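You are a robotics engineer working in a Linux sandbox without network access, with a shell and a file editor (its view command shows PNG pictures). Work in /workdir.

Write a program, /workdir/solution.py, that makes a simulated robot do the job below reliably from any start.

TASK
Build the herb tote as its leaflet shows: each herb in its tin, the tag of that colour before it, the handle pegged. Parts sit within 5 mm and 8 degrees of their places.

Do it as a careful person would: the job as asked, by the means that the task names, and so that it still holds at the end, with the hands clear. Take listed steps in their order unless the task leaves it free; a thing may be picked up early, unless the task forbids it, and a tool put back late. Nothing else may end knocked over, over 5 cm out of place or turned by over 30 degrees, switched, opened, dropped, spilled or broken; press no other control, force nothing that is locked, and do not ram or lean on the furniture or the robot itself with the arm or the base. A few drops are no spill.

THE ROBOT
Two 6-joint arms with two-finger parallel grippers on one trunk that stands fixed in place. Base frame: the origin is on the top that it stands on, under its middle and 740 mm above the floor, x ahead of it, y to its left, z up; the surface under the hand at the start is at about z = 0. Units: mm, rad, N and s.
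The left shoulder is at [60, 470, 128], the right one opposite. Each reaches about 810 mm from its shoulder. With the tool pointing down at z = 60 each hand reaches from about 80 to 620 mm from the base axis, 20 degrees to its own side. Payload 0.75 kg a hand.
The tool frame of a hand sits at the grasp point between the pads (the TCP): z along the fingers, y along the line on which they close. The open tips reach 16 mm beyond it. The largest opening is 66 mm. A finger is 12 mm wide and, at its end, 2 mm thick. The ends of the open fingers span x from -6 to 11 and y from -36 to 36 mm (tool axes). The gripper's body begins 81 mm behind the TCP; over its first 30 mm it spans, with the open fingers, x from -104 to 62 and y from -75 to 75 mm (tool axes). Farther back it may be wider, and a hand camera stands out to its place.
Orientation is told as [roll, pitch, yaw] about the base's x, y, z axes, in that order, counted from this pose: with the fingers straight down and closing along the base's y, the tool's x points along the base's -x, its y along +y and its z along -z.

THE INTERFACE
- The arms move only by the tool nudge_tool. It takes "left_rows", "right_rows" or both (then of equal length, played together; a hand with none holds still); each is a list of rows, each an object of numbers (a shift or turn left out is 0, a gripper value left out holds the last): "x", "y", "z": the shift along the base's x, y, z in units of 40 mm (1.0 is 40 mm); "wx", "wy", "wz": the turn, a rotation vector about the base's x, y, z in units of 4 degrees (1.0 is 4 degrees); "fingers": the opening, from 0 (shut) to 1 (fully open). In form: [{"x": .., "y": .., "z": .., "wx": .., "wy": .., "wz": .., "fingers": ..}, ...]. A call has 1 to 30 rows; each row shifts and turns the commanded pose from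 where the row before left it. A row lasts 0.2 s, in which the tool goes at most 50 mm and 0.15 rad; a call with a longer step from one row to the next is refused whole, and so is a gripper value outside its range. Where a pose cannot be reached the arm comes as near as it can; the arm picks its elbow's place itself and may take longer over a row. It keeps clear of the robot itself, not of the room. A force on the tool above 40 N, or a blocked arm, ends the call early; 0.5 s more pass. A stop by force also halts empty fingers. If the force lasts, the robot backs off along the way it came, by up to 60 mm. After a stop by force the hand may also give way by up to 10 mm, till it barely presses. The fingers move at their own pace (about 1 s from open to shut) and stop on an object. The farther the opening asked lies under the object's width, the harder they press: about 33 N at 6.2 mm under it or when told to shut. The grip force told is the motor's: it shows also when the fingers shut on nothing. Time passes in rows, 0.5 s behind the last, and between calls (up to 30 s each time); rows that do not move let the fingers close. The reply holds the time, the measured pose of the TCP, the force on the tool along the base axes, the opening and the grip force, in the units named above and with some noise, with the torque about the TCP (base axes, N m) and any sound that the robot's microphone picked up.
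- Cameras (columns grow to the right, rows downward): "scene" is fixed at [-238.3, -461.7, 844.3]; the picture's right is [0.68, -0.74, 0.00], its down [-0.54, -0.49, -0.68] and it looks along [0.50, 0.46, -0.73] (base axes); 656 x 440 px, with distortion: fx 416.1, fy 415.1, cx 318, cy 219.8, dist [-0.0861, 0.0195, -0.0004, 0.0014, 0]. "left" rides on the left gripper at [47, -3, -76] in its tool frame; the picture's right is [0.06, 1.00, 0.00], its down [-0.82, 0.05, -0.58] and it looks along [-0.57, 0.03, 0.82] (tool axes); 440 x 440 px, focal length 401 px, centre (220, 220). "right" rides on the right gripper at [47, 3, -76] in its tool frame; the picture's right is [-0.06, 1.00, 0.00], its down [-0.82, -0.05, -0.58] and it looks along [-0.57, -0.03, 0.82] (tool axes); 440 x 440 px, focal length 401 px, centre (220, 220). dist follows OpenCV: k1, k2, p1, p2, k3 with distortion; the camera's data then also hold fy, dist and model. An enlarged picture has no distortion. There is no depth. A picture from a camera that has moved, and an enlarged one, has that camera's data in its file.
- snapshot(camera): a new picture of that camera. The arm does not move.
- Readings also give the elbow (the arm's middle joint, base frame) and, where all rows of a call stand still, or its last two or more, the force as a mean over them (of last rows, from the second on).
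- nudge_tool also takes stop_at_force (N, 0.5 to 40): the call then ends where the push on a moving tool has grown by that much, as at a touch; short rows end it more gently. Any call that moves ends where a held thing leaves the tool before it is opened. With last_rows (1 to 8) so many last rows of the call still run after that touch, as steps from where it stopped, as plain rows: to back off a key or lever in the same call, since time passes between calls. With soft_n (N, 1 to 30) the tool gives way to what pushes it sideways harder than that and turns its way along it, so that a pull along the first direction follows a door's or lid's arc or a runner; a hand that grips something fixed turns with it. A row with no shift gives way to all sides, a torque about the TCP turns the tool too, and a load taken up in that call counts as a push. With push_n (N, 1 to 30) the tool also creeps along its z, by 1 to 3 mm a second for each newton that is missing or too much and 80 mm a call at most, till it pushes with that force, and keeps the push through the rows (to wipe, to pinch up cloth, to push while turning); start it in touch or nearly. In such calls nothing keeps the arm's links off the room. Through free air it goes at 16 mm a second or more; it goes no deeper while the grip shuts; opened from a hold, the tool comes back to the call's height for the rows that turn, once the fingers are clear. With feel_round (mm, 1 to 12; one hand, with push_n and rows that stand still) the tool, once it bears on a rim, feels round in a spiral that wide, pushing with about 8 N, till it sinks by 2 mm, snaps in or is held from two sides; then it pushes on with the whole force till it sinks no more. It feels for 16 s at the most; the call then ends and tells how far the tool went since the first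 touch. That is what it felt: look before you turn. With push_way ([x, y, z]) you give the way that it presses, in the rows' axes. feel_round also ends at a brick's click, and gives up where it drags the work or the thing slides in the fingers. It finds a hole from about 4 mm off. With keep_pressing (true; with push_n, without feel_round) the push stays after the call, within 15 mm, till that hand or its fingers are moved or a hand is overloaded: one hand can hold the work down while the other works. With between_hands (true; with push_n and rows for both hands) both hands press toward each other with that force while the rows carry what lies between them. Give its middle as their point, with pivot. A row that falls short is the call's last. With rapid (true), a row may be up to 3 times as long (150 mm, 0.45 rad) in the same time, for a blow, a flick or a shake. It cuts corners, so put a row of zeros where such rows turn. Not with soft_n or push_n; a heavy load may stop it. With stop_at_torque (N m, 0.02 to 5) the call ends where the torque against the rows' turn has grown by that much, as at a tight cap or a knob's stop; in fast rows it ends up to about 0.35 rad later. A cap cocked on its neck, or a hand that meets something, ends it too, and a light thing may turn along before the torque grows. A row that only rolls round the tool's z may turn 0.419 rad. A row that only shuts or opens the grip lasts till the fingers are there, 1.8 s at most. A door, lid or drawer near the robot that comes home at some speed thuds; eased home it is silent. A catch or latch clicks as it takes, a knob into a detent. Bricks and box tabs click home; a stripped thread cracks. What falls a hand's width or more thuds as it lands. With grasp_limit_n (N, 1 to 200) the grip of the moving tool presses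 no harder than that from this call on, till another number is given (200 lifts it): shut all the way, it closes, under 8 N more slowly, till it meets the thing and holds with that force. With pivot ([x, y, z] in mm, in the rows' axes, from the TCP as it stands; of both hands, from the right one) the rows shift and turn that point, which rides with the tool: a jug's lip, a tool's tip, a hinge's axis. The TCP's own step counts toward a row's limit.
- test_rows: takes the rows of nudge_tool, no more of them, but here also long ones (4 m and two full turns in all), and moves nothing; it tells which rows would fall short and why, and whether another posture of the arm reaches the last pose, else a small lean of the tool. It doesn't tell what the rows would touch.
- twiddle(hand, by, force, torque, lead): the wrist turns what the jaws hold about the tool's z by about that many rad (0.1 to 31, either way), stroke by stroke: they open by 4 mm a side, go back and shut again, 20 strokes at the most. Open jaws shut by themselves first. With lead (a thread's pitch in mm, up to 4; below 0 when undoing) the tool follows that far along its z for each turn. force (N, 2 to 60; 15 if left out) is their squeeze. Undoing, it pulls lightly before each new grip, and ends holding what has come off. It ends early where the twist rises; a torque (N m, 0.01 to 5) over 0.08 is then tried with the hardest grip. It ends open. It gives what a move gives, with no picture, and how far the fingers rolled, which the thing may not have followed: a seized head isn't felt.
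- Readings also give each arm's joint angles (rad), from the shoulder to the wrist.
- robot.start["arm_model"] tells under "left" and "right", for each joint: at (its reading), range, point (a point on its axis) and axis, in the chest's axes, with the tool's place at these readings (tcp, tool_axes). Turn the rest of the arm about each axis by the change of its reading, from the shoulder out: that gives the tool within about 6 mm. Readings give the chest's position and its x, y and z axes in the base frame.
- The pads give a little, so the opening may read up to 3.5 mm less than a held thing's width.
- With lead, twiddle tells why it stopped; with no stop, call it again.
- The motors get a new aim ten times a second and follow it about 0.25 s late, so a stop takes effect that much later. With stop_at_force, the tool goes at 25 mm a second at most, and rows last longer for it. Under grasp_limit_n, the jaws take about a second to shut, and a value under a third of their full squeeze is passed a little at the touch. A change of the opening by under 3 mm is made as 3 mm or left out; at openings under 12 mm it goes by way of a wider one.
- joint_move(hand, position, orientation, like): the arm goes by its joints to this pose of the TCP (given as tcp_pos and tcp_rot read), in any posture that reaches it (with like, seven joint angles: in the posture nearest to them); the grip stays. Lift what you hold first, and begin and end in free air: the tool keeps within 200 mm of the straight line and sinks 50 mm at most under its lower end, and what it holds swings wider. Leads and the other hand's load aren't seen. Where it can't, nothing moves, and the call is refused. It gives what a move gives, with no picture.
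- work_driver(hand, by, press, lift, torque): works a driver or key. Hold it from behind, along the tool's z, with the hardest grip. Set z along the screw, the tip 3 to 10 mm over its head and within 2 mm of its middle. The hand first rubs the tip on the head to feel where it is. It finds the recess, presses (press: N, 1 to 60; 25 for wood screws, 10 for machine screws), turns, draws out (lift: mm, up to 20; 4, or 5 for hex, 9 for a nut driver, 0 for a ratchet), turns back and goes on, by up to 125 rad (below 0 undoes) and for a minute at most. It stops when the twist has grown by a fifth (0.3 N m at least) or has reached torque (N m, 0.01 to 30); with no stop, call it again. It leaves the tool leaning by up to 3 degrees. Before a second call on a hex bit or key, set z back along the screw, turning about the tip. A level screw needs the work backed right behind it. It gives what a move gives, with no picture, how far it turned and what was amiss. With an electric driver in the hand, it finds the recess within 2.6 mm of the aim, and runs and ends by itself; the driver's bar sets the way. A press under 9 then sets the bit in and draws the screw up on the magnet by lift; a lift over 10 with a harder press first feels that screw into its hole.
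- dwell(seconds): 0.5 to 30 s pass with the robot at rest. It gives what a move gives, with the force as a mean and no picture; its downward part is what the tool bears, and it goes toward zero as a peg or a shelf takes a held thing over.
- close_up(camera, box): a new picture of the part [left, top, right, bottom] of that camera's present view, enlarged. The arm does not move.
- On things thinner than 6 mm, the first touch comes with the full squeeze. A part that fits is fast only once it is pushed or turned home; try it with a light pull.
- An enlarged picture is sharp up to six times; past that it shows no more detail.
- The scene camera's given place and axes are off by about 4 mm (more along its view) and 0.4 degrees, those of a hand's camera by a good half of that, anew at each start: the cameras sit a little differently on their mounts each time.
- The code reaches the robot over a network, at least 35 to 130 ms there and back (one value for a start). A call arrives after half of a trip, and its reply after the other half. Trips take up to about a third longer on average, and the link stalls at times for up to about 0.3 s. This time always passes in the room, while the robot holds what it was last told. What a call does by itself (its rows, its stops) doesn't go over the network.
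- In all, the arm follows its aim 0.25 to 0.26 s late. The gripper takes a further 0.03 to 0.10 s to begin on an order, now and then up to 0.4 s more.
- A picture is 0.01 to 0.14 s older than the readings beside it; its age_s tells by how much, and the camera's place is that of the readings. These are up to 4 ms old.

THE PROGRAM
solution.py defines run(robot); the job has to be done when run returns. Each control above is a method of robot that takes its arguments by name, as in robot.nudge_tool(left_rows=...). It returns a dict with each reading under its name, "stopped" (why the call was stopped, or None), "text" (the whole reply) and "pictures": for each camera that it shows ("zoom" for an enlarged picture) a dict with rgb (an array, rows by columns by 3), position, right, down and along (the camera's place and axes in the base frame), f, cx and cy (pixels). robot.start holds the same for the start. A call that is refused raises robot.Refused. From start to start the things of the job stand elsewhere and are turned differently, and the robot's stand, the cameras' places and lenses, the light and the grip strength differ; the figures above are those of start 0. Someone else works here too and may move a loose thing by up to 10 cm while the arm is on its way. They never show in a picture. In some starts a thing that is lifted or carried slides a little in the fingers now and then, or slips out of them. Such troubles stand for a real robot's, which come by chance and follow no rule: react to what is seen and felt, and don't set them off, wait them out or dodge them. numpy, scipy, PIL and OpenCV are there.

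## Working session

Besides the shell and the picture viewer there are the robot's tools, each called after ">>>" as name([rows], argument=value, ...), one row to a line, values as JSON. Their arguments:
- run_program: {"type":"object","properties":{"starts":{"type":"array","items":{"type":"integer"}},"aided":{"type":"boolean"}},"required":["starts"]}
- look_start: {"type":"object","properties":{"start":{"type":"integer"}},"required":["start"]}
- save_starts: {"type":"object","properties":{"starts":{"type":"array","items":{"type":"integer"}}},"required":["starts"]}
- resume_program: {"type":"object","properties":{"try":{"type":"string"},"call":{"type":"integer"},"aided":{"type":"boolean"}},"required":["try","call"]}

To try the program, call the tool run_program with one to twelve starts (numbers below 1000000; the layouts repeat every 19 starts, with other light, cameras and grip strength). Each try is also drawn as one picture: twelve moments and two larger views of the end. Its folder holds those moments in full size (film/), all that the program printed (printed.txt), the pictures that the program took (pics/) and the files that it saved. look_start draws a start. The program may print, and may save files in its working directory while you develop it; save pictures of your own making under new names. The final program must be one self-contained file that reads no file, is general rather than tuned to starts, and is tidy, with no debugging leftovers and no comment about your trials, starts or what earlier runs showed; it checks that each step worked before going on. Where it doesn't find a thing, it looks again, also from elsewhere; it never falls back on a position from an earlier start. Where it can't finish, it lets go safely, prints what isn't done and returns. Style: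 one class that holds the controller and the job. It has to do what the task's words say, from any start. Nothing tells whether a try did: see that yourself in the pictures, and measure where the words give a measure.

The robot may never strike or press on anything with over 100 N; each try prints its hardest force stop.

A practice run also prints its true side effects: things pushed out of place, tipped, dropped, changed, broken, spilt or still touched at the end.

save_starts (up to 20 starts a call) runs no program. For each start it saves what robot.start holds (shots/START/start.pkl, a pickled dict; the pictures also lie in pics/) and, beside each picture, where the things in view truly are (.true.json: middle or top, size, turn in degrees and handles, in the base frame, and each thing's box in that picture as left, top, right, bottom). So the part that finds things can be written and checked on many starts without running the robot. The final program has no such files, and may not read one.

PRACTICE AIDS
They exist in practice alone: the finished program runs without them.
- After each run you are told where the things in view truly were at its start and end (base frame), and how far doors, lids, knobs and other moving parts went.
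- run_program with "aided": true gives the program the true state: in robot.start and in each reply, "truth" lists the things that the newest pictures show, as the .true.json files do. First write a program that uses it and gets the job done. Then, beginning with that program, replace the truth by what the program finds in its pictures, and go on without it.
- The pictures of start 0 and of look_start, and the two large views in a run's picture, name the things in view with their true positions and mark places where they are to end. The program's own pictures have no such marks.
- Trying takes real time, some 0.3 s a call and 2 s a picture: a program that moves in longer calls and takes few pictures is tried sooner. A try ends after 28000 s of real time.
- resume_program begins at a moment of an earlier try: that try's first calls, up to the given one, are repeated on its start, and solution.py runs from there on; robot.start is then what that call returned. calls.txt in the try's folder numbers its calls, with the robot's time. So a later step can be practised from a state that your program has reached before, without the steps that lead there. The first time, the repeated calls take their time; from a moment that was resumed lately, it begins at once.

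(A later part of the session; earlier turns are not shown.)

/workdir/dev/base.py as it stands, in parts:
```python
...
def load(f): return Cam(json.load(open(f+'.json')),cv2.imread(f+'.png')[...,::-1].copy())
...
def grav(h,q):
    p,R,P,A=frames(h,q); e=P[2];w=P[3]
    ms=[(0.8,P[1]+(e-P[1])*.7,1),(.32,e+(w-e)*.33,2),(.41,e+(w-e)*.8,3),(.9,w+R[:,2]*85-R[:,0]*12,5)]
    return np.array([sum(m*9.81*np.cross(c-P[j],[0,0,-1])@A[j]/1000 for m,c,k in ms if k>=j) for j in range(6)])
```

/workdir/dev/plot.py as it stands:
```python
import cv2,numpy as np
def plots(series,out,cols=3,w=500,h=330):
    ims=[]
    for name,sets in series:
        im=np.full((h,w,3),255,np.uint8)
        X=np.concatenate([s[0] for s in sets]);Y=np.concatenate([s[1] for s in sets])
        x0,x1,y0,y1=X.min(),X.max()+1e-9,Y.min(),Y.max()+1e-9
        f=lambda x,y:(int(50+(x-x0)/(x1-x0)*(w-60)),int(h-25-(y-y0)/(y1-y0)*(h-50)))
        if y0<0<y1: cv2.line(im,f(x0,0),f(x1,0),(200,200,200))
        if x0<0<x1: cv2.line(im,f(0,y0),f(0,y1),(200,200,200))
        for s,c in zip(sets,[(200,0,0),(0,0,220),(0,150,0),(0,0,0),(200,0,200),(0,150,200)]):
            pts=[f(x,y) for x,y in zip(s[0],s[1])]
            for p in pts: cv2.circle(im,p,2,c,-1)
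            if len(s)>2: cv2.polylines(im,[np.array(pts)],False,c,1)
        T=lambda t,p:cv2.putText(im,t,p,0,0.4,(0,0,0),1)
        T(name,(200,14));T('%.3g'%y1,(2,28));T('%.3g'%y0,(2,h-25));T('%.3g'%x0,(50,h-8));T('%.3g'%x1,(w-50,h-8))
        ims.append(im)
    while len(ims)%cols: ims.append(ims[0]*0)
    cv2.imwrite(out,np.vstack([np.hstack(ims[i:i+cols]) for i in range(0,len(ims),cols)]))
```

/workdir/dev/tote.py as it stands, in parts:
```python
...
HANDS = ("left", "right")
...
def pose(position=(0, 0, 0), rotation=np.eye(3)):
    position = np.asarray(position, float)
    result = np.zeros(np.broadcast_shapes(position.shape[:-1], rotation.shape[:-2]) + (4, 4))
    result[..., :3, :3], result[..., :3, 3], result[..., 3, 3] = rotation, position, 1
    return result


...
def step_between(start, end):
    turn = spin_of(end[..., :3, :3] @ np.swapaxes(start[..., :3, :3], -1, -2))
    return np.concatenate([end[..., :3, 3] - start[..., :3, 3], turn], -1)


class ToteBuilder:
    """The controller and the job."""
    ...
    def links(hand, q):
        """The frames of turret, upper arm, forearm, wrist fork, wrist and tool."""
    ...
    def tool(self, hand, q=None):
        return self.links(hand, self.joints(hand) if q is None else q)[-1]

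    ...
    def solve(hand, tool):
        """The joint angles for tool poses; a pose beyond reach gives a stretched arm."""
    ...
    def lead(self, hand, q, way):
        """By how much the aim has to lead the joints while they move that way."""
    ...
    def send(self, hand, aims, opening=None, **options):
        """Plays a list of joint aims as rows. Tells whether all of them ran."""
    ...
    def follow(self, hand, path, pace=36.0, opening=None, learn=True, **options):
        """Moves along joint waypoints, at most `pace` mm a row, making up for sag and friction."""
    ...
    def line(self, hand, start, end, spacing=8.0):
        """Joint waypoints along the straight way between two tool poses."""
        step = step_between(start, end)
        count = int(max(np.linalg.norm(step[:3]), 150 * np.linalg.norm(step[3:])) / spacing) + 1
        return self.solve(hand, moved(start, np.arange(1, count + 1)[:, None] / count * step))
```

```bash
cd /workdir; cat > /tmp/a.py <<'E'
import sys,pickle; sys.path.insert(0,'/workdir/dev')
from tote import *
np.set_printoptions(precision=1,suppress=True,linewidth=200,formatter={'float':lambda x:'%6.1f'%x})
L=pickle.load(open('runs/007_start5/log.pkl','rb'))
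for h,b,a0,aims,r,ok in L[46:92]:
    print(h[0],len(aims),'daim',1e3*(aims[-1]-a0),'dq',1e3*(r-b),'e',1e3*(aims[-1]-r))
E
python3 /tmp/a.py
```

```text
l 24 daim [ 388.1 -660.1  558.3  278.4 -201.0 -455.1] dq [ 386.3 -675.3  555.1  273.6 -196.8 -450.8] e [   6.0  -10.2   -6.1   -0.3    0.7    0.8]
l 2 daim [   0.0   -1.5    3.0    2.5   -3.4   -2.6] dq [  -2.3   -0.8    0.5    7.0    0.3   -8.6] e [   8.3  -10.8   -3.6   -4.8   -2.9    6.7]
l 2 daim [  -0.1    0.0    1.7   -2.0   -2.7    4.8] dq [  -0.9   -0.7    1.1    1.3   -0.4   -0.4] e [   9.1  -10.1   -3.0   -8.1   -5.2   11.9]
l 2 daim [   3.1    0.0    1.5   -5.7   -3.4    6.3] dq [   6.6   -3.2    6.4  -10.8   -6.3    6.8] e [   5.7   -6.9   -7.9   -3.1   -2.3   11.4]
l 2 daim [  -9.6   12.2  -17.5    2.9    7.9    0.0] dq [  -9.8    3.8   -5.3    3.8    5.4    1.8] e [   5.9    1.5  -20.2   -4.0    0.2    9.6]
l 2 daim [   6.2    0.0   -0.4    1.3   -4.1   -5.2] dq [   8.2    2.7   -4.7   -1.5    0.3    0.2] e [   3.9   -1.2  -15.9   -1.2   -4.1    4.2]
l 2 daim [   0.0  -12.9   12.7    0.5   -2.8   -0.9] dq [  -5.3   -7.0    5.7    5.9   -5.5   -5.7] e [   9.1   -7.1   -8.9   -6.7   -1.5    8.9]
l 4 daim [  -1.8   -4.3   23.2    0.7  -12.6   -0.8] dq [  -5.6   -2.8   22.6    5.8  -11.9   -5.1] e [  12.8   -8.6   -8.3  -11.8   -2.2   13.2]
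l 5 daim [   9.0   -9.1   24.2   -8.6  -16.2   -1.5] dq [   7.8   -8.4   24.3  -10.1  -16.3   -0.1] e [  14.0   -9.2   -8.3  -10.4   -2.1   11.9]
l 4 daim [   1.1   -8.1   23.2    5.5  -15.2   -2.0] dq [  10.2   -8.8   21.8   -4.6  -16.3    4.0] e [   4.9   -8.5   -6.9   -0.3   -1.0    5.8]
l 5 daim [  -8.1   -6.6   24.4    6.8  -14.2  -11.3] dq [  -3.3   -8.1   26.8    3.5  -15.7   -7.1] e [   0.2   -7.0   -9.2    2.9    0.6    1.6]
l 4 daim [  -5.7   -5.5   20.3    3.6  -13.6   -8.1] dq [  -9.3   -5.0   18.8    5.2  -11.4  -11.6] e [   3.7   -7.5   -7.8    1.4   -1.7    5.2]
l 5 daim [   4.8   -7.2   23.7  -12.8  -17.4   -0.3] dq [  -2.3   -4.3   22.7   -0.8  -16.7   -7.8] e [  10.8  -10.4   -6.8  -10.6   -2.4   12.7]
l 5 daim [   5.9   -9.3   23.0   12.2  -15.8    3.3] dq [  17.5  -13.7   27.1   -2.1  -20.0   13.1] e [  -0.8   -6.0  -10.8    3.7    1.9    2.8]
l 4 daim [  -7.1   -2.0   17.7    2.9  -10.7   -3.6] dq [ -11.5    0.4   12.7    9.9   -4.4  -11.2] e [   3.6   -8.4   -5.8   -3.3   -4.5   10.4]
l 2 daim [  -1.9   -2.2    5.0  -15.5   -7.1    0.0] dq [  -3.3   -0.5    1.8  -12.9   -3.5    2.6] e [   5.0  -10.1   -2.7   -5.9   -8.0    7.8]
l 2 daim [   5.9   -1.7    3.1    7.0   -3.6    0.3] dq [   3.2   -2.1    7.7    4.6   -9.3   -3.4] e [   7.8   -9.7   -7.3   -3.5   -2.3   11.5]
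l 2 daim [   2.6    0.0  -13.5    0.0    7.8   -7.8] dq [   4.3   -0.0   -1.6   -0.5    2.0   -0.6] e [   6.2   -9.7  -19.1   -3.0    3.5    4.3]
l 2 daim [   0.0    0.0   -2.7   -4.4    3.0    3.2] dq [   0.0   -0.6   -0.6    0.1    1.8   -1.8] e [   6.1   -9.1  -21.2   -7.5    4.7    9.4]
l 2 daim [   0.0    0.0   -1.3   -2.1    0.0    5.0] dq [  -0.0   -3.4    0.1   -8.1    1.0    4.7] e [   6.2   -5.7  -22.6   -1.5    3.6    9.7]
l 2 daim [   0.0   11.3   -2.6    4.4    0.0    0.4] dq [   1.7    0.3   -2.2   -0.6   -0.7    2.4] e [   4.5    5.2  -23.0    3.5    4.3    7.6]
l 14 daim [-526.9    2.0  102.9   50.8 -520.5 -859.0] dq [-523.8    9.8   84.0   52.6 -510.8 -855.0] e [   1.4   -2.5   -4.1    1.7   -5.4    3.6]
l 2 daim [  -3.1  -15.7    3.7    0.0   -2.2   -9.4] dq [  -7.7   -4.4    5.8   12.8   -4.0  -21.0] e [   6.0  -13.7   -6.2  -11.1   -3.6   15.2]
l 2 daim [   5.4   -4.2    0.0   -4.0   -1.4    4.6] dq [   0.8   -2.8    0.8   -3.5    0.7    1.9] e [  10.6  -15.1   -7.0  -11.7   -5.8   17.9]
l 2 daim [   4.5   -1.9    0.0   -9.9   -3.2   10.0] dq [   6.3   -7.5    3.6  -11.8   -8.9   13.8] e [   8.9   -9.5  -10.6   -9.8   -0.1   14.1]
l 2 daim [   0.0   14.2  -20.0   -2.6   13.2    0.3] dq [   3.3    4.4   -9.0   -5.7   10.8    7.8] e [   5.6    0.3  -21.7   -6.7    2.4    6.6]
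l 2 daim [  -4.4    4.1    0.0   13.9    2.3   -1.0] dq [  -0.1    4.1   -1.0    5.4    1.4    0.7] e [   1.3    0.4  -20.6    1.7    3.2    5.0]
l 2 daim [  -5.4    0.7    0.0    0.0    2.4  -10.3] dq [  -0.8    2.4   -2.5    0.3    5.3   -2.2] e [  -3.3   -1.3  -18.1    1.4    0.2   -3.1]
l 5 daim [  -4.0  -16.6   38.0    4.5  -22.9  -14.7] dq [ -13.3   -6.5   26.2   19.7  -17.7  -32.0] e [   6.0  -11.3   -6.3  -13.9   -5.0   14.2]
l 5 daim [  12.2   -6.1   19.9   -4.6  -19.8    3.8] dq [  12.0   -4.2   15.7  -12.9  -14.1    7.3] e [   6.2  -13.3   -2.0   -5.5  -10.7   10.8]
l 5 daim [  -2.9   -6.2   24.0   -3.3  -20.5    1.5] dq [   0.5   -8.9   28.7   -8.3  -26.2    4.4] e [   2.8  -10.5   -6.8   -0.5   -5.0    7.9]
l 4 daim [  -3.2   -1.3   14.8   17.7   -9.1  -12.6] dq [   0.7   -0.5   11.5    5.7   -8.8   -0.7] e [  -1.0  -11.3   -3.4   11.5   -5.4   -4.0]
l 5 daim [  -3.9   -4.5   22.7   16.3  -15.2  -18.3] dq [  -6.0   -1.5   23.2   27.5  -12.9  -28.8] e [   1.2  -14.2   -4.0    0.3   -7.7    6.6]
l 4 daim [   7.2   -6.4   18.6  -12.5  -17.2    8.2] dq [   4.7   -7.2   20.6   -7.9  -23.1    4.9] e [   3.7  -13.4   -6.0   -4.3   -1.9    9.8]
l 4 daim [  -5.1   -2.6   16.9   10.5   -8.9  -11.0] dq [   0.2   -4.3   18.6    7.4  -10.8   -4.6] e [  -1.6  -11.7   -7.6   -1.3    0.0    3.4]
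l 4 daim [  -2.7   -1.3   17.1    3.4  -13.0  -10.2] dq [  -2.4   -0.3   16.9    8.8  -11.2  -17.8] e [  -1.9  -12.6   -7.5   -6.6   -1.7   11.0]
l 2 daim [  -9.6   17.2  -18.4    5.9   -1.5   -5.9] dq [ -13.8    6.4   -7.6    5.3    2.3   -9.6] e [   2.3   -1.8  -18.3   -6.1   -5.5   14.6]
l 2 daim [   5.7    0.0   13.6    0.0   -2.5   -0.7] dq [   3.0    0.5   -0.4   -2.8   -3.3    1.9] e [   5.0   -2.3   -4.3   -3.3   -4.6   12.1]
l 2 daim [   0.0    0.0    2.6    2.6    7.0    0.0] dq [   5.8    1.8    3.1   -6.8    1.0   10.5] e [  -0.9   -4.1   -4.9    6.1    1.4    1.6]
l 2 daim [  -1.6  -11.0    0.0   10.0    0.0    4.5] dq [  -3.0    0.1    0.7   14.8    5.2   -5.3] e [   0.6  -15.1   -5.6    1.3   -3.8   11.4]
l 2 daim [  -1.6   -3.2    0.0  -10.3   -7.2   -3.3] dq [  -1.3   -3.8    2.3   -5.4   -8.1    5.0] e [   0.2  -14.6   -8.0   -3.6   -2.9    3.1]
l 2 daim [   0.0   -0.3    0.0    5.9   -1.8   -8.6] dq [   5.2   -5.7    4.9   -5.6  -12.1   -3.1] e [  -5.0   -9.2  -12.9    7.9    7.4   -2.4]
l 32 daim [ 106.7  459.8 -825.4 -306.1 1055.5 3485.7] dq [  99.7  448.3 -812.9 -299.9 1053.1 3479.6] e [   2.0    2.2  -25.4    1.7    9.7    3.7]
l 2 daim [  -4.8    6.0   -9.7   11.6    6.7  -14.6] dq [  -1.1    4.1   -7.9    8.9    3.6  -11.1] e [  -1.6    4.2  -27.2    4.4   12.9    0.1]
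l 2 daim [  -1.8    2.0   -1.9    0.0    3.2    6.2] dq [  -1.5    8.0  -10.3    2.0    9.5    4.3] e [  -1.9   -1.8  -18.9    2.4    6.6    2.0]
l 2 daim [   0.0  -21.3   23.5   -3.1   -4.0   -3.4] dq [  -1.7   -8.8   18.9    0.3   -4.8   -0.5] e [  -0.2  -14.3  -14.3   -0.9    7.5   -0.9]
```

```bash
cd /workdir; cat > solution.py <<'E'
import sys; sys.path.insert(0,'/workdir/dev')
from tote import *
import pickle
def run(robot):
    s=ToteBuilder(robot); h='left'; log=[]
    t=s.tool(h); s.aim[h]=s.solve(h,pose(s.tool(h,s.aim[h])[:3,3],np.diag([-1.,1,-1])))
    s.follow(h,s.line(h,t,pose([0,0,380-t[2,3]])@t))
    s.follow(h,[np.array([-.9,-.1,1.5,0,1.2,0])])
    def rec(tag,r): log.append((tag,r['time'],s.aim[h].copy(),s.read[h].copy(),r['left_contact_force'],r['left_wrist_torque'],r['text']))
    last={}
    oc=s.call
    def call(n,**k):
        last['r']=oc(n,**k); return last['r']
    s.call=call
    d=np.array([1,1,1,1,1,1])*2e-3
    for i in range(30): s.send(h,[s.aim[h]+d]); rec('step1',last['r'])
    for i in range(12): rec('dwell',s.call('dwell',seconds=.5))
    for i in range(15): s.send(h,[s.aim[h]]); rec('zero',last['r'])
    for i in range(30): s.send(h,[s.aim[h]+d*k/4 for k in (1,2,3,4)]); rec('step4',last['r'])
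    for i in range(30): s.send(h,[s.aim[h]+d/4]); rec('tiny',last['r'])
    for i in range(20): s.send(h,[s.aim[h]-d*5]); rec('back',last['r'])
    for i in range(20): s.send(h,[s.aim[h]+d*5]+[s.aim[h]+d*5]*5); rec('fwdwait',last['r'])
    for i in range(20): s.send(h,[s.aim[h]-d*2],stop_at_force=30); rec('force',last['r'])
    pickle.dump(log,open('log.pkl','wb'))
E
```

```text
(no output)
```

>>> run_program(starts=[5])

```text
start 5: the program ran to its end; ended at 194 s after 179 calls; force stops 0; side effects: none; picture: runs/008_start5/film.png
truly, at the start (base frame, mm): pine tote floor middle [299.0, 104.0, 18.0], turned -93.0 degrees; four-hole tin holder middle [269.0, 435.0, 8.0], turned -90.0 degrees; green end board middle [469.0, 510.0, 115.0], turned -90.0 degrees; pine slat middle [403.0, 103.0, 22.0], turned -94.0 degrees; pink herb tag middle [319.0, 579.0, 10.0], turned 147.0 degrees; green end board middle [469.0, 445.0, 115.0], turned -90.0 degrees; pine slat middle [443.0, 100.0, 22.0], turned -94.0 degrees; chive plug middle [366.0, -320.0, 74.0], turned -147.0 degrees; basil plug middle [73.0, -60.0, 63.0], turned -94.0 degrees; blue herb tin middle [244.0, -135.0, 40.0], turned -50.0 degrees; tote handle middle [483.0, 97.0, 26.0], turned -94.0 degrees; blue herb tag middle [200.0, 327.0, 8.0], turned -103.0 degrees; red wooden peg middle [429.0, 574.0, 20.0], turned 114.0 degrees; purple sage plug middle [521.0, -186.0, 66.0], turned -43.0 degrees; red wooden peg middle [493.0, 314.0, 20.0], turned 168.0 degrees; yellow herb tin middle [107.0, -166.0, 40.0], turned -180.0 degrees
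truly, at the end (base frame, mm): pine tote floor middle [299.0, 104.0, 18.0], turned -93.0 degrees; four-hole tin holder middle [269.0, 435.0, 8.0], turned -90.0 degrees; green end board middle [469.0, 510.0, 115.0], turned -90.0 degrees; pine slat middle [403.0, 103.0, 22.0], turned -94.0 degrees; pink herb tag middle [319.0, 579.0, 10.0], turned 147.0 degrees; green end board middle [469.0, 445.0, 115.0], turned -90.0 degrees; pine slat middle [443.0, 100.0, 22.0], turned -94.0 degrees; chive plug middle [366.0, -320.0, 74.0], turned -147.0 degrees; basil plug middle [73.0, -60.0, 63.0], turned -94.0 degrees; blue herb tin middle [244.0, -135.0, 40.0], turned -50.0 degrees; tote handle middle [483.0, 97.0, 26.0], turned -94.0 degrees; blue herb tag middle [200.0, 327.0, 8.0], turned -103.0 degrees; red wooden peg middle [429.0, 574.0, 20.0], turned 114.0 degrees; purple sage plug middle [521.0, -186.0, 66.0], turned -43.0 degrees; red wooden peg middle [493.0, 314.0, 20.0], turned 168.0 degrees; yellow herb tin middle [107.0, -166.0, 40.0], turned -180.0 degrees
```

```bash
cd /workdir; cat > /tmp/a.py <<'E'
import sys,pickle,glob; sys.path.insert(0,'/workdir/dev')
from tote import *
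from plot import plots
L=pickle.load(open(sorted(glob.glob('runs/*_start5/log.pkl'))[-1],'rb'))
A=np.array([l[2] for l in L]);Q=np.array([l[3] for l in L]); n=np.arange(len(L)); tags=[l[0] for l in L]
T=list(dict.fromkeys(tags)); print(T)
def sets(y): return [(n[np.array(tags)==t],y[np.array(tags)==t],1) for t in T][:6]
E=step_between(ToteBuilder.links('left',Q)[-1],ToteBuilder.links('left',A)[-1])
plots([('e%d'%j,[(n,1e3*(A-Q)[:,j],1)]) for j in range(6)]+[('c%d'%j,[(n,E[:,j]*(1 if j<3 else 1e3),1)]) for j in range(6)],'view/a.png',3,620,260)
print(L[3][6])
E
python3 /tmp/a.py
```

```text
['step1', 'dwell', 'zero', 'step4', 'tiny', 'back', 'fwdwait', 'force']
time: 11.0
left_tcp_pos: [326.4, 137.4, 306.2]
left_tcp_rot: [0.007, -0.532, -0.911]
left_contact_force: [3.1, -3.4, 2.1]
left_wrist_torque: [-0.01, -0.01, -0.01]
left_gripper_width: 66.0
left_finger_force: 0.1
left_joint angles: [0.895, -0.103, 0.0, 1.52, 0.0, 1.194, -0.014]
left_elbow: [78.0, 448.0, 433.0]
right_tcp_pos: [395.6, -469.9, 203.5]
right_tcp_rot: [-0.002, 0.014, 0.005]
right_contact_force: [-1.4, 1.4, -1.1]
right_wrist_torque: [-0.04, -0.08, 0.0]
right_gripper_width: 66.0
right_finger_force: 0.0
right_joint angles: [0.002, -0.065, 0.0, 1.73, -0.002, 1.492, -0.003]
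right_elbow: [100.0, -469.9, 430.8]
left joints allow a turn about the tool's z of: [2.967, -2.967]
chest position: [-0.0, -0.1, 128.0]
chest axes: [[1.0, 0.0, 0.0], [0.0, 1.0, 0.0], [0.0, 0.0, 1.0]]
```

View /workdir/view/a.png

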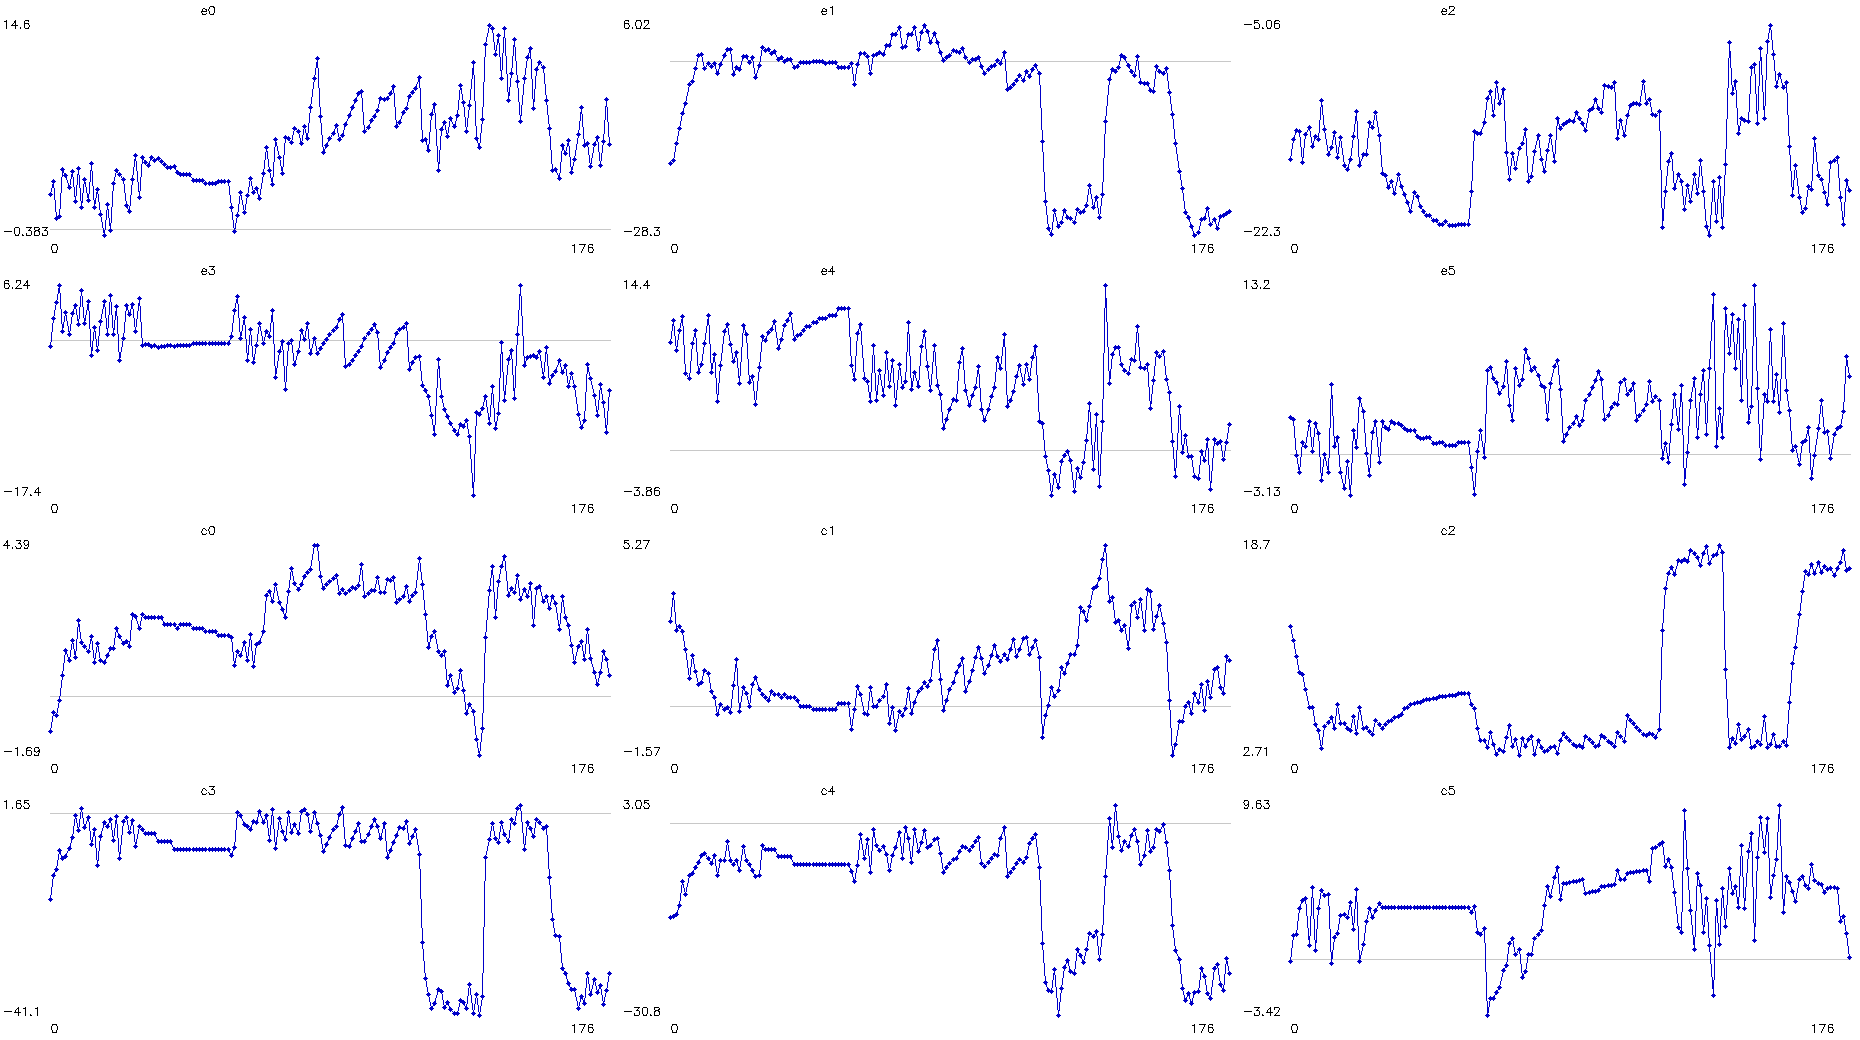

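```bash
cd /workdir; cat >> /tmp/a.py <<'E'
np.set_printoptions(linewidth=200,formatter={'float':lambda x:'%5.1f'%x})
P=ToteBuilder.links('left',Q)[-1];PA=ToteBuilder.links('left',A)[-1]
for i in list(range(14,36))+list(range(88,117)):
    print(tags[i][:5],'%.1f'%(L[i][1]-L[i-1][1]),1e3*(Q[i]-Q[i-1]),step_between(P[i-1],P[i])*[1,1,1,1e3,1e3,1e3],step_between(PA[i-1],PA[i])*[1,1,1,1e3,1e3,1e3],np.array(L[i][4]))
E
python3 /tmp/a.py | tail -51
```

```text
step1 0.9 [  5.1   1.5   0.8  -1.2   0.4   6.8] [  1.5   1.2  -1.0   3.5   0.4  -1.1] [  0.7   1.0  -1.8   6.5   1.7   0.6] [  0.6  -0.6   3.1]
step1 0.9 [  0.7   3.6   4.0   4.6   6.1   1.3] [  0.2   1.6  -3.6  13.9   4.9   0.2] [  0.7   1.0  -1.8   6.5   1.7   0.5] [ -0.6   1.7  -1.7]
step1 0.8 [  3.8   0.6   0.3  -1.2  -1.1   4.7] [  1.2   0.7  -0.3   0.5  -0.7  -0.6] [  0.7   1.0  -1.8   6.5   1.7   0.5] [ -0.2  -0.2   0.2]
step1 0.8 [  3.5   0.5   4.3  -0.3  -1.0   3.3] [  0.8   1.2  -1.8   3.7   1.7   0.4] [  0.7   1.0  -1.8   6.5   1.7   0.5] [  1.0  -1.1   2.6]
step1 0.8 [ -0.1   1.0   2.3   5.8   1.3  -0.1] [  0.5   1.0  -1.4   7.2  -1.3   0.6] [  0.7   1.0  -1.8   6.5   1.8   0.5] [ -1.2   0.8   1.0]
step1 0.8 [  3.9   1.9   1.2  -2.5   3.8   4.6] [  0.5   1.2  -1.6   5.1   4.9  -0.4] [  0.7   1.1  -1.8   6.5   1.8   0.5] [  0.3  -0.9   2.3]
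step1 0.8 [ -1.4   6.2   0.1   6.5   3.5  -3.0] [  0.7   0.2  -2.9  10.7   2.4   2.1] [  0.7   1.1  -1.8   6.5   1.8   0.5] [ -1.1   1.8  -0.1]
step1 0.9 [  1.0   0.8  -0.1  -1.3   1.2   3.3] [  0.1   0.2  -0.4   1.6   1.2  -2.0] [  0.7   1.1  -1.8   6.5   1.8   0.5] [  1.1  -1.4   2.2]
step1 0.8 [  2.3   2.4   6.5   8.1   4.8  -1.8] [  0.9   2.8  -3.8  15.0   3.3   4.9] [  0.7   1.1  -1.8   6.4   1.8   0.5] [ -1.5   2.0  -2.1]
step1 0.8 [  2.3  -0.1   1.1  -0.5  -3.1   3.0] [  0.9   0.3  -0.1  -1.1  -1.9  -0.6] [  0.7   1.1  -1.7   6.4   1.9   0.5] [ -0.7   0.6   0.4]
step1 0.8 [  3.8   1.9   2.0  -1.6   2.9   5.3] [  0.6   1.3  -1.8   5.6   4.2  -1.0] [  0.7   1.1  -1.7   6.4   1.9   0.5] [ -1.0   0.7  -0.2]
step1 0.8 [  2.4   3.1  -0.6   2.9   6.1   3.7] [  0.8   1.5  -1.5   9.4   2.4  -0.4] [  0.7   1.1  -1.7   6.4   1.9   0.5] [ -0.6   0.4   0.4]
step1 0.8 [ -0.3   1.1   2.4   0.9   1.5  -1.3] [ -0.3   0.4  -1.5   4.0   3.0   1.0] [  0.6   1.1  -1.7   6.4   1.9   0.4] [  1.2  -0.4   2.4]
step1 0.8 [  0.3   5.3   0.8   5.1   4.5   1.1] [  0.7   0.9  -2.8  11.6   2.9  -0.1] [  0.6   1.1  -1.7   6.4   2.0   0.4] [ -1.2   2.0   0.0]
step1 0.8 [  5.0   0.0   3.9  -1.7  -1.2   5.2] [  1.0   1.5  -1.4   2.4   1.8   0.0] [  0.6   1.1  -1.7   6.4   2.0   0.4] [  0.8  -0.8   2.6]
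step1 0.8 [ -0.9  -0.9   5.1   7.3  -0.7  -1.2] [  0.2   1.3  -1.4   7.1  -2.8   0.6] [  0.6   1.1  -1.7   6.4   2.0   0.4] [  0.5  -0.7   3.0]
dwell 1.1 [  0.4   0.5   0.1  -0.1   0.3   0.4] [  0.1   0.1  -0.3   0.8   0.6  -0.0] [  0.0   0.0   0.0   0.0   0.0   0.0] [  0.4  -0.5   2.2]
dwell 1.1 [  0.2  -0.3   1.0  -0.1  -0.7   0.2] [  0.0   0.1  -0.2  -0.0  -0.0   0.0] [  0.0   0.0   0.0   0.0   0.0   0.0] [  0.9  -1.2   2.1]
dwell 1.1 [ -0.6   0.7  -0.5   0.2  -0.2  -0.6] [  0.0  -0.3  -0.1  -0.0  -0.0   0.0] [  0.0   0.0   0.0   0.0   0.0   0.0] [  0.0  -1.5   1.6]
dwell 1.1 [  0.2  -0.3   1.0  -0.1  -0.7   0.2] [ -0.0   0.1  -0.2   0.0   0.0  -0.0] [  0.0   0.0   0.0   0.0   0.0   0.0] [  0.0   0.1   1.3]
dwell 1.1 [ -0.1   1.2  -1.6   0.2   2.3   0.1] [  0.0  -0.0  -0.1   1.6   1.2   0.0] [  0.0   0.0   0.0   0.0   0.0   0.0] [  0.4  -0.4   1.6]
dwell 1.1 [  0.2  -0.3   1.0  -0.1  -0.7   0.2] [ -0.0   0.1  -0.2   0.0  -0.0  -0.0] [  0.0   0.0   0.0   0.0   0.0   0.0] [ -0.1  -0.2   1.2]
tiny 0.8 [  0.0   0.0   0.3   0.0  -0.3  -0.0] [  0.0  -0.0  -0.1  -0.0  -0.0  -0.0] [  0.1   0.3  -0.4   1.5   0.7   0.0] [ -0.5   0.7   2.2]
tiny 0.9 [  0.2  -0.2   0.6  -0.0  -0.4   0.2] [ -0.0   0.1  -0.1  -0.0  -0.0   0.0] [  0.1   0.3  -0.4   1.5   0.7   0.0] [ -1.4   0.7   0.1]
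tiny 0.8 [ -0.1   0.7  -0.2   0.2   0.6  -0.0] [  0.0   0.0  -0.2   0.8   0.6   0.0] [  0.1   0.3  -0.4   1.5   0.7   0.0] [ -0.1   0.9   1.5]
tiny 0.8 [  1.5   0.6   1.0  -0.4  -2.8   1.2] [  0.6   0.1  -0.5  -0.8  -0.6  -0.0] [  0.1   0.3  -0.4   1.5   0.7   0.0] [  0.7  -0.1   2.1]
tiny 0.8 [  0.2  -0.2   0.9  -0.0  -0.7   0.1] [ -0.0   0.1  -0.2   0.0   0.0   0.0] [  0.1   0.3  -0.4   1.5   0.7   0.0] [ -0.2  -0.4   1.2]
tiny 0.8 [ -0.3   2.1   1.1   6.3   4.1  -1.1] [  0.2   1.4  -1.2   9.4   0.7   0.9] [  0.1   0.3  -0.4   1.5   0.7   0.0] [ -0.7   1.2  -0.6]
tiny 0.8 [ -0.2   1.3  -1.1   0.3   1.8   0.0] [ -0.0  -0.0  -0.2   1.6   1.2  -0.0] [  0.1   0.3  -0.4   1.5   0.7   0.0] [ -0.9   0.7   1.0]
tiny 0.9 [  0.0   0.0   0.3   0.0  -0.3  -0.0] [  0.0  -0.0  -0.1   0.0   0.0   0.0] [  0.1   0.3  -0.4   1.5   0.7   0.0] [ -0.2   1.3   1.1]
tiny 0.8 [  0.0   0.5  -0.3   0.0  -0.2  -0.0] [  0.1  -0.1  -0.1   0.0   0.0   0.0] [  0.1   0.3  -0.4   1.5   0.7   0.0] [  0.3  -0.9   2.6]
tiny 0.8 [  0.0   0.1   1.2   0.0  -1.3  -0.2] [  0.0   0.0  -0.4   0.0   0.0  -0.0] [  0.1   0.3  -0.4   1.5   0.7   0.0] [ -0.3  -1.5   1.9]
tiny 0.8 [  0.3   1.9   0.8  -0.1   4.2   1.1] [ -0.5   0.7  -1.2   5.1   4.9  -0.2] [  0.1   0.3  -0.4   1.5   0.7   0.0] [ -1.0   1.8   0.0]
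tiny 0.8 [  3.4   1.8  -1.7  -0.4   1.5   3.7] [  1.0   0.8  -0.2   1.6   1.2   0.0] [  0.1   0.3  -0.4   1.5   0.7   0.0] [ -1.4   0.6   0.6]
tiny 0.8 [  0.2  -0.2   0.6  -0.0  -0.4   0.2] [  0.0   0.1  -0.1  -0.0  -0.0   0.0] [  0.1   0.3  -0.4   1.5   0.7   0.0] [ -1.7   1.1   1.4]
tiny 0.8 [  0.0   0.0   0.6   0.0  -0.7  -0.1] [  0.0   0.0  -0.2   0.0   0.0  -0.0] [  0.1   0.3  -0.4   1.5   0.7   0.0] [ -0.4   0.4   0.9]
tiny 0.8 [  0.2   0.3   0.0  -0.0  -0.3   0.2] [  0.1   0.0  -0.1  -0.0  -0.0   0.0] [  0.1   0.3  -0.4   1.5   0.7   0.0] [  0.6  -0.3   1.9]
tiny 0.8 [  0.1  -0.2   5.1   1.4  -2.1   0.6] [ -0.3   0.7  -1.5   3.0   1.0  -0.8] [  0.1   0.3  -0.4   1.5   0.7   0.0] [  0.1  -0.8   1.9]
tiny 0.9 [ -0.4   0.9  -0.9   4.4   1.5  -1.2] [  0.5   0.5  -0.0   3.9  -2.0   0.6] [  0.1   0.3  -0.4   1.5   0.7   0.0] [ -1.6   0.5   0.8]
tiny 0.8 [  0.6  -1.2   1.7  -0.3  -2.5   0.3] [  0.1   0.1   0.0  -1.6  -1.2   0.0] [  0.1   0.3  -0.4   1.5   0.7   0.0] [ -0.3  -0.7   3.0]
tiny 0.8 [  0.4   6.4  -1.2  -0.4   6.7   1.7] [ -0.3   0.5  -2.4   8.6   8.6  -0.3] [  0.1   0.3  -0.4   1.5   0.7   0.0] [ -3.4   3.3  -1.2]
tiny 0.8 [  0.2   0.2  -0.3  -0.0   0.0   0.2] [  0.1   0.0  -0.0   0.0   0.0  -0.0] [  0.1   0.3  -0.4   1.5   0.7   0.0] [ -2.7   1.5  -0.7]
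tiny 0.8 [  0.0   0.0   0.3   0.0  -0.3  -0.0] [  0.0  -0.0  -0.1  -0.0   0.0   0.0] [  0.1   0.3  -0.4   1.5   0.7   0.0] [ -0.4   0.3   0.3]
tiny 0.9 [  3.3  -0.2   0.6  -0.6  -0.8   3.3] [  0.8   0.9  -0.1  -0.0  -0.0   0.0] [  0.1   0.3  -0.4   1.5   0.7   0.0] [ -0.7  -0.1   0.7]
tiny 0.8 [  0.2  -0.2   0.6  -0.0  -0.4   0.2] [ -0.0   0.1  -0.1   0.0   0.0  -0.0] [  0.1   0.3  -0.4   1.5   0.7   0.0] [ -1.0   1.8   1.3]
tiny 0.8 [ -0.2   1.3  -1.4   0.3   2.1   0.1] [  0.0   0.0  -0.1   1.6   1.2   0.0] [  0.1   0.3  -0.4   1.5   0.7   0.0] [ -2.3   0.8   0.4]
tiny 0.8 [  0.2  -1.1   2.3   0.0  -1.2   0.0] [ -0.2   0.3  -0.3   0.0   0.0   0.0] [  0.1   0.3  -0.4   1.5   0.7   0.0] [  1.2  -0.7   2.4]
tiny 1.0 [ -0.3   1.3   0.2   5.8   1.8  -1.3] [  0.5   0.9  -0.5   6.1  -1.7   0.7] [  0.1   0.3  -0.4   1.5   0.7   0.0] [  0.2   1.0   0.6]
tiny 0.8 [  0.2  -0.5   1.7  -0.3  -1.4   2.1] [ -0.1   0.1  -0.3  -0.0  -0.0  -2.0] [  0.1   0.3  -0.4   1.5   0.7   0.0] [  0.0  -1.4   1.8]
tiny 0.8 [  0.2  -0.2   0.6  -0.0  -0.4   0.1] [  0.0   0.1  -0.1   0.0   0.0  -0.0] [  0.1   0.3  -0.4   1.5   0.7   0.0] [  0.8  -1.8   1.8]
tiny 0.9 [ -0.2   1.8   0.2   0.3   7.0   0.8] [ -0.9   0.9  -1.0   6.7   6.1  -0.1] [  0.1   0.3  -0.4   1.5   0.7   0.0] [ -2.2   1.8   0.0]
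```

```bash
cd /workdir; cat > /tmp/a.py <<'E'
import sys,pickle,glob; sys.path.insert(0,'/workdir/dev')
from tote import *
import base
from plot import plots
np.set_printoptions(precision=2,suppress=True,linewidth=200)
D=[]
for f in glob.glob('runs/007_*/log.pkl'):
    for h,b,a0,aims,r,ok in pickle.load(open(f,'rb')):
        D.append((h=='left',len(aims),f,base.grav(h,r),1e3*(r-b),1e3*(aims[-1]-r),1e3*(aims[-1]-a0),r))
P=[]
for j in range(6):
    S=[]
    for nm,sel in (('slow',lambda d:d[1]<8 and abs(d[4][j])>3.5 and d[4][j]*d[6][j]>0),('fast',lambda d:d[1]>=8 and abs(d[4][j])>60)):
        d=[x for x in D if sel(x)]
        g=np.array([x[3][j] for x in d]);s=np.sign([x[4][j] for x in d]);e=np.array([x[5][j] for x in d])
        A=np.c_[np.ones(len(g)),g,s,s*abs(g)]; c=np.linalg.lstsq(A,e,rcond=1e-6)[0]
        print(j,nm,len(d),c,'rms %.2f'%np.std(e-A@c))
        if j in(0,5): g=np.array([x[7][j] for x in d])
        S+=[(g[s>0],e[s>0]),(g[s<0],e[s<0])]
    P.append(('j%d'%j,S))
plots(P,'view/a.png',3,620,400)
E
python3 /tmp/a.py
```

```text
0 slow 233 [1.76 0.   0.77 0.  ] rms 4.43
0 fast 58 [0.75 0.   1.49 0.  ] rms 4.33
1 slow 490 [-1.02 -1.45  1.69  1.78] rms 4.68
1 fast 59 [-0.89 -0.83  4.52  0.63] rms 5.66
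2 slow 702 [-21.25   0.32  10.7   -0.46] rms 9.88
2 fast 74 [-82.27  15.4   85.46 -18.82] rms 26.59
3 slow 447 [-0.98  2.83  1.02  0.5 ] rms 6.66
3 fast 56 [-0.42 14.93  0.84 18.76] rms 5.68
4 slow 728 [4.23 3.06 0.78 5.78] rms 8.05
4 fast 57 [ 13.34 -18.16  14.03 -23.69] rms 17.59
5 slow 539 [  4.1  -47.85   0.68 -18.18] rms 7.07
5 fast 61 [  2.73  23.8    3.51 -79.51] rms 6.12
```

View /workdir/view/a.png

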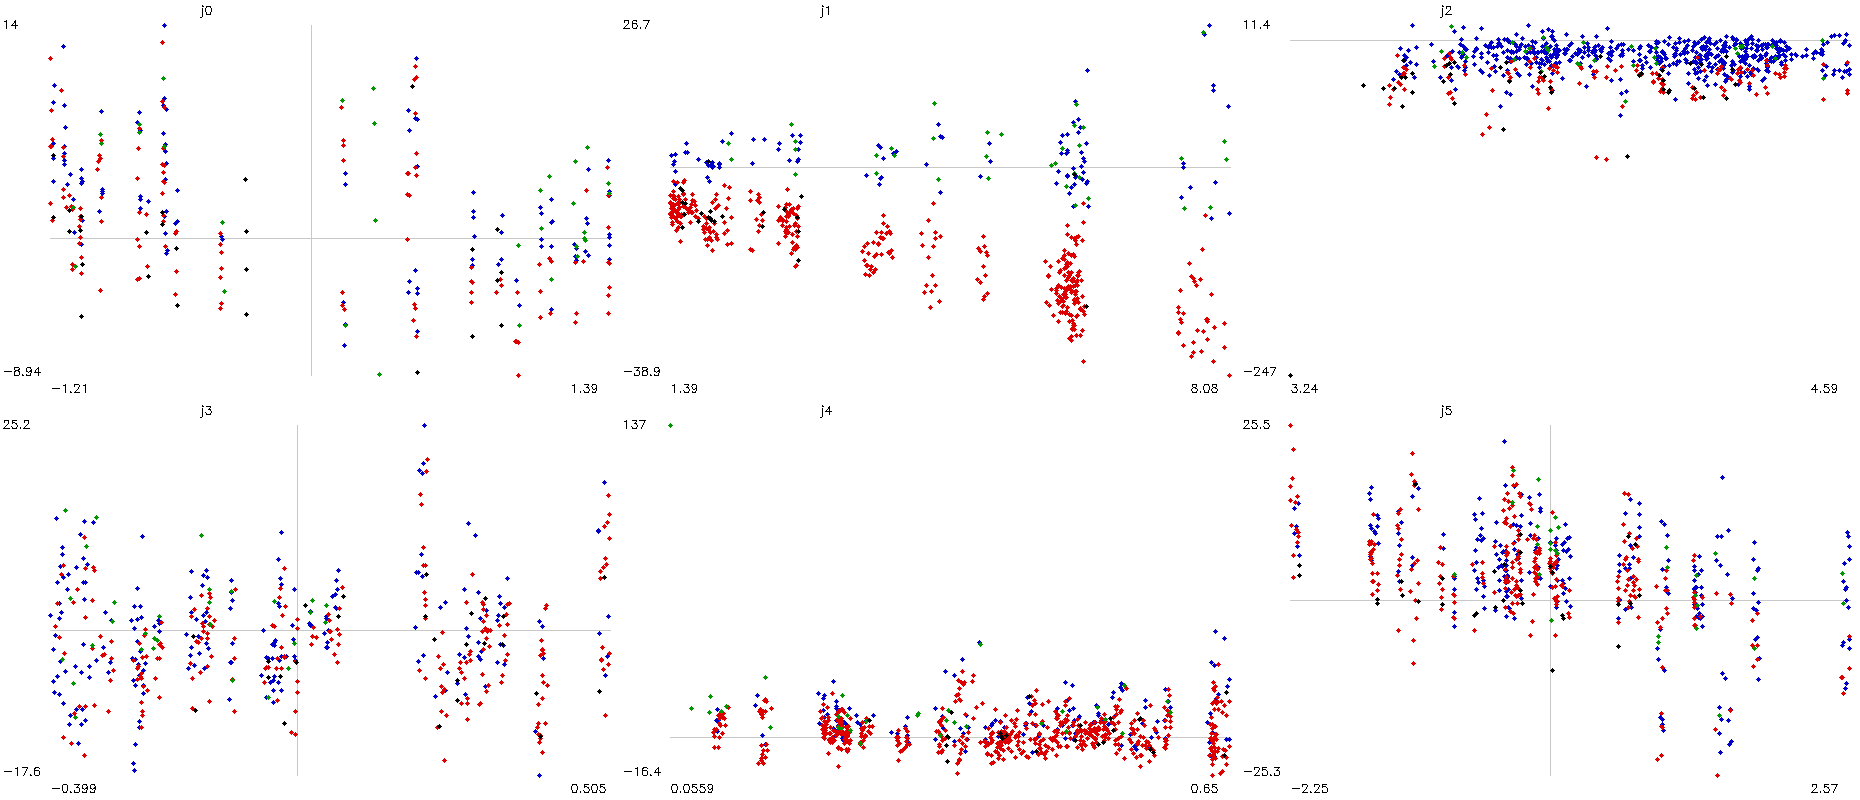

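```bash
cd /workdir; head -c 900 runs/007_start5/calls.txt; cat > /tmp/a.py <<'E'
import sys,pickle,glob; sys.path.insert(0,'/workdir/dev')
from tote import *
from plot import plots
np.set_printoptions(precision=2,suppress=True,linewidth=200)
b=ToteBuilder.__new__(ToteBuilder)
P=[[] for _ in range(6)]
for f in sorted(glob.glob('runs/007_*/log.pkl')):
  for hh in HANDS:
    way=np.zeros(6);E=[]
    for h,q0,a0,aims,r,ok in pickle.load(open(f,'rb')):
        if h!=hh: continue
        way=np.where(abs(r-q0)>3e-3,np.sign(r-q0),way)
        E.append(step_between(b.links(h,r+b.lead(h,r,way))[-1],b.links(h,aims[-1])[-1])*[1,1,1,1e3,1e3,1e3])
    E=np.array(E)
    for j in range(6): P[j].append((np.arange(len(E)-4),np.convolve(E[:,j],np.ones(5)/5,'valid'),1))
plots([('c%d'%j,P[j]) for j in range(6)],'view/a.png',3,620,400)
E
python3 /tmp/a.py
```

```text
1 2.8 s nudge_tool
2 7.8 s nudge_tool
3 11.6 s nudge_tool
4 16.7 s nudge_tool
5 21.6 s nudge_tool
6 22.6 s nudge_tool
7 23.6 s nudge_tool
8 24.6 s nudge_tool
9 25.6 s nudge_tool
10 26.6 s nudge_tool
11 27.6 s nudge_tool
12 29.1 s nudge_tool
13 30.5 s nudge_tool
14 32.1 s nudge_tool
15 33.9 s nudge_tool
16 35.5 s nudge_tool
17 36.7 s nudge_tool
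18 38.4 s nudge_tool
19 39.8 s nudge_tool
20 40.8 s nudge_tool
21 41.8 s nudge_tool
22 42.8 s nudge_tool
23 43.8 s nudge_tool
24 44.9 s nudge_tool
25 45.9 s nudge_tool
26 51.9 s nudge_tool
27 53.0 s nudge_tool
28 54.0 s nudge_tool
29 55.0 s nudge_tool
30 56.0 s nudge_tool
31 57.1 s nudge_tool
32 58.1 s nudge_tool
33 60.1 s nudge_tool
34 62.8 s nudge_tool
35 64.6 s nudge_tool
36 66.0 s nudge_tool
37 67.6 s nudge_tool
38 69.2 s nudge_tool
39 70.8 s nudge_tool
40 72.5 s nudge_tool
41 73.5 s nudge_tool
42 74.5 s nudge_tool
43 75.5 s nudge_tool
44 76.5 
```

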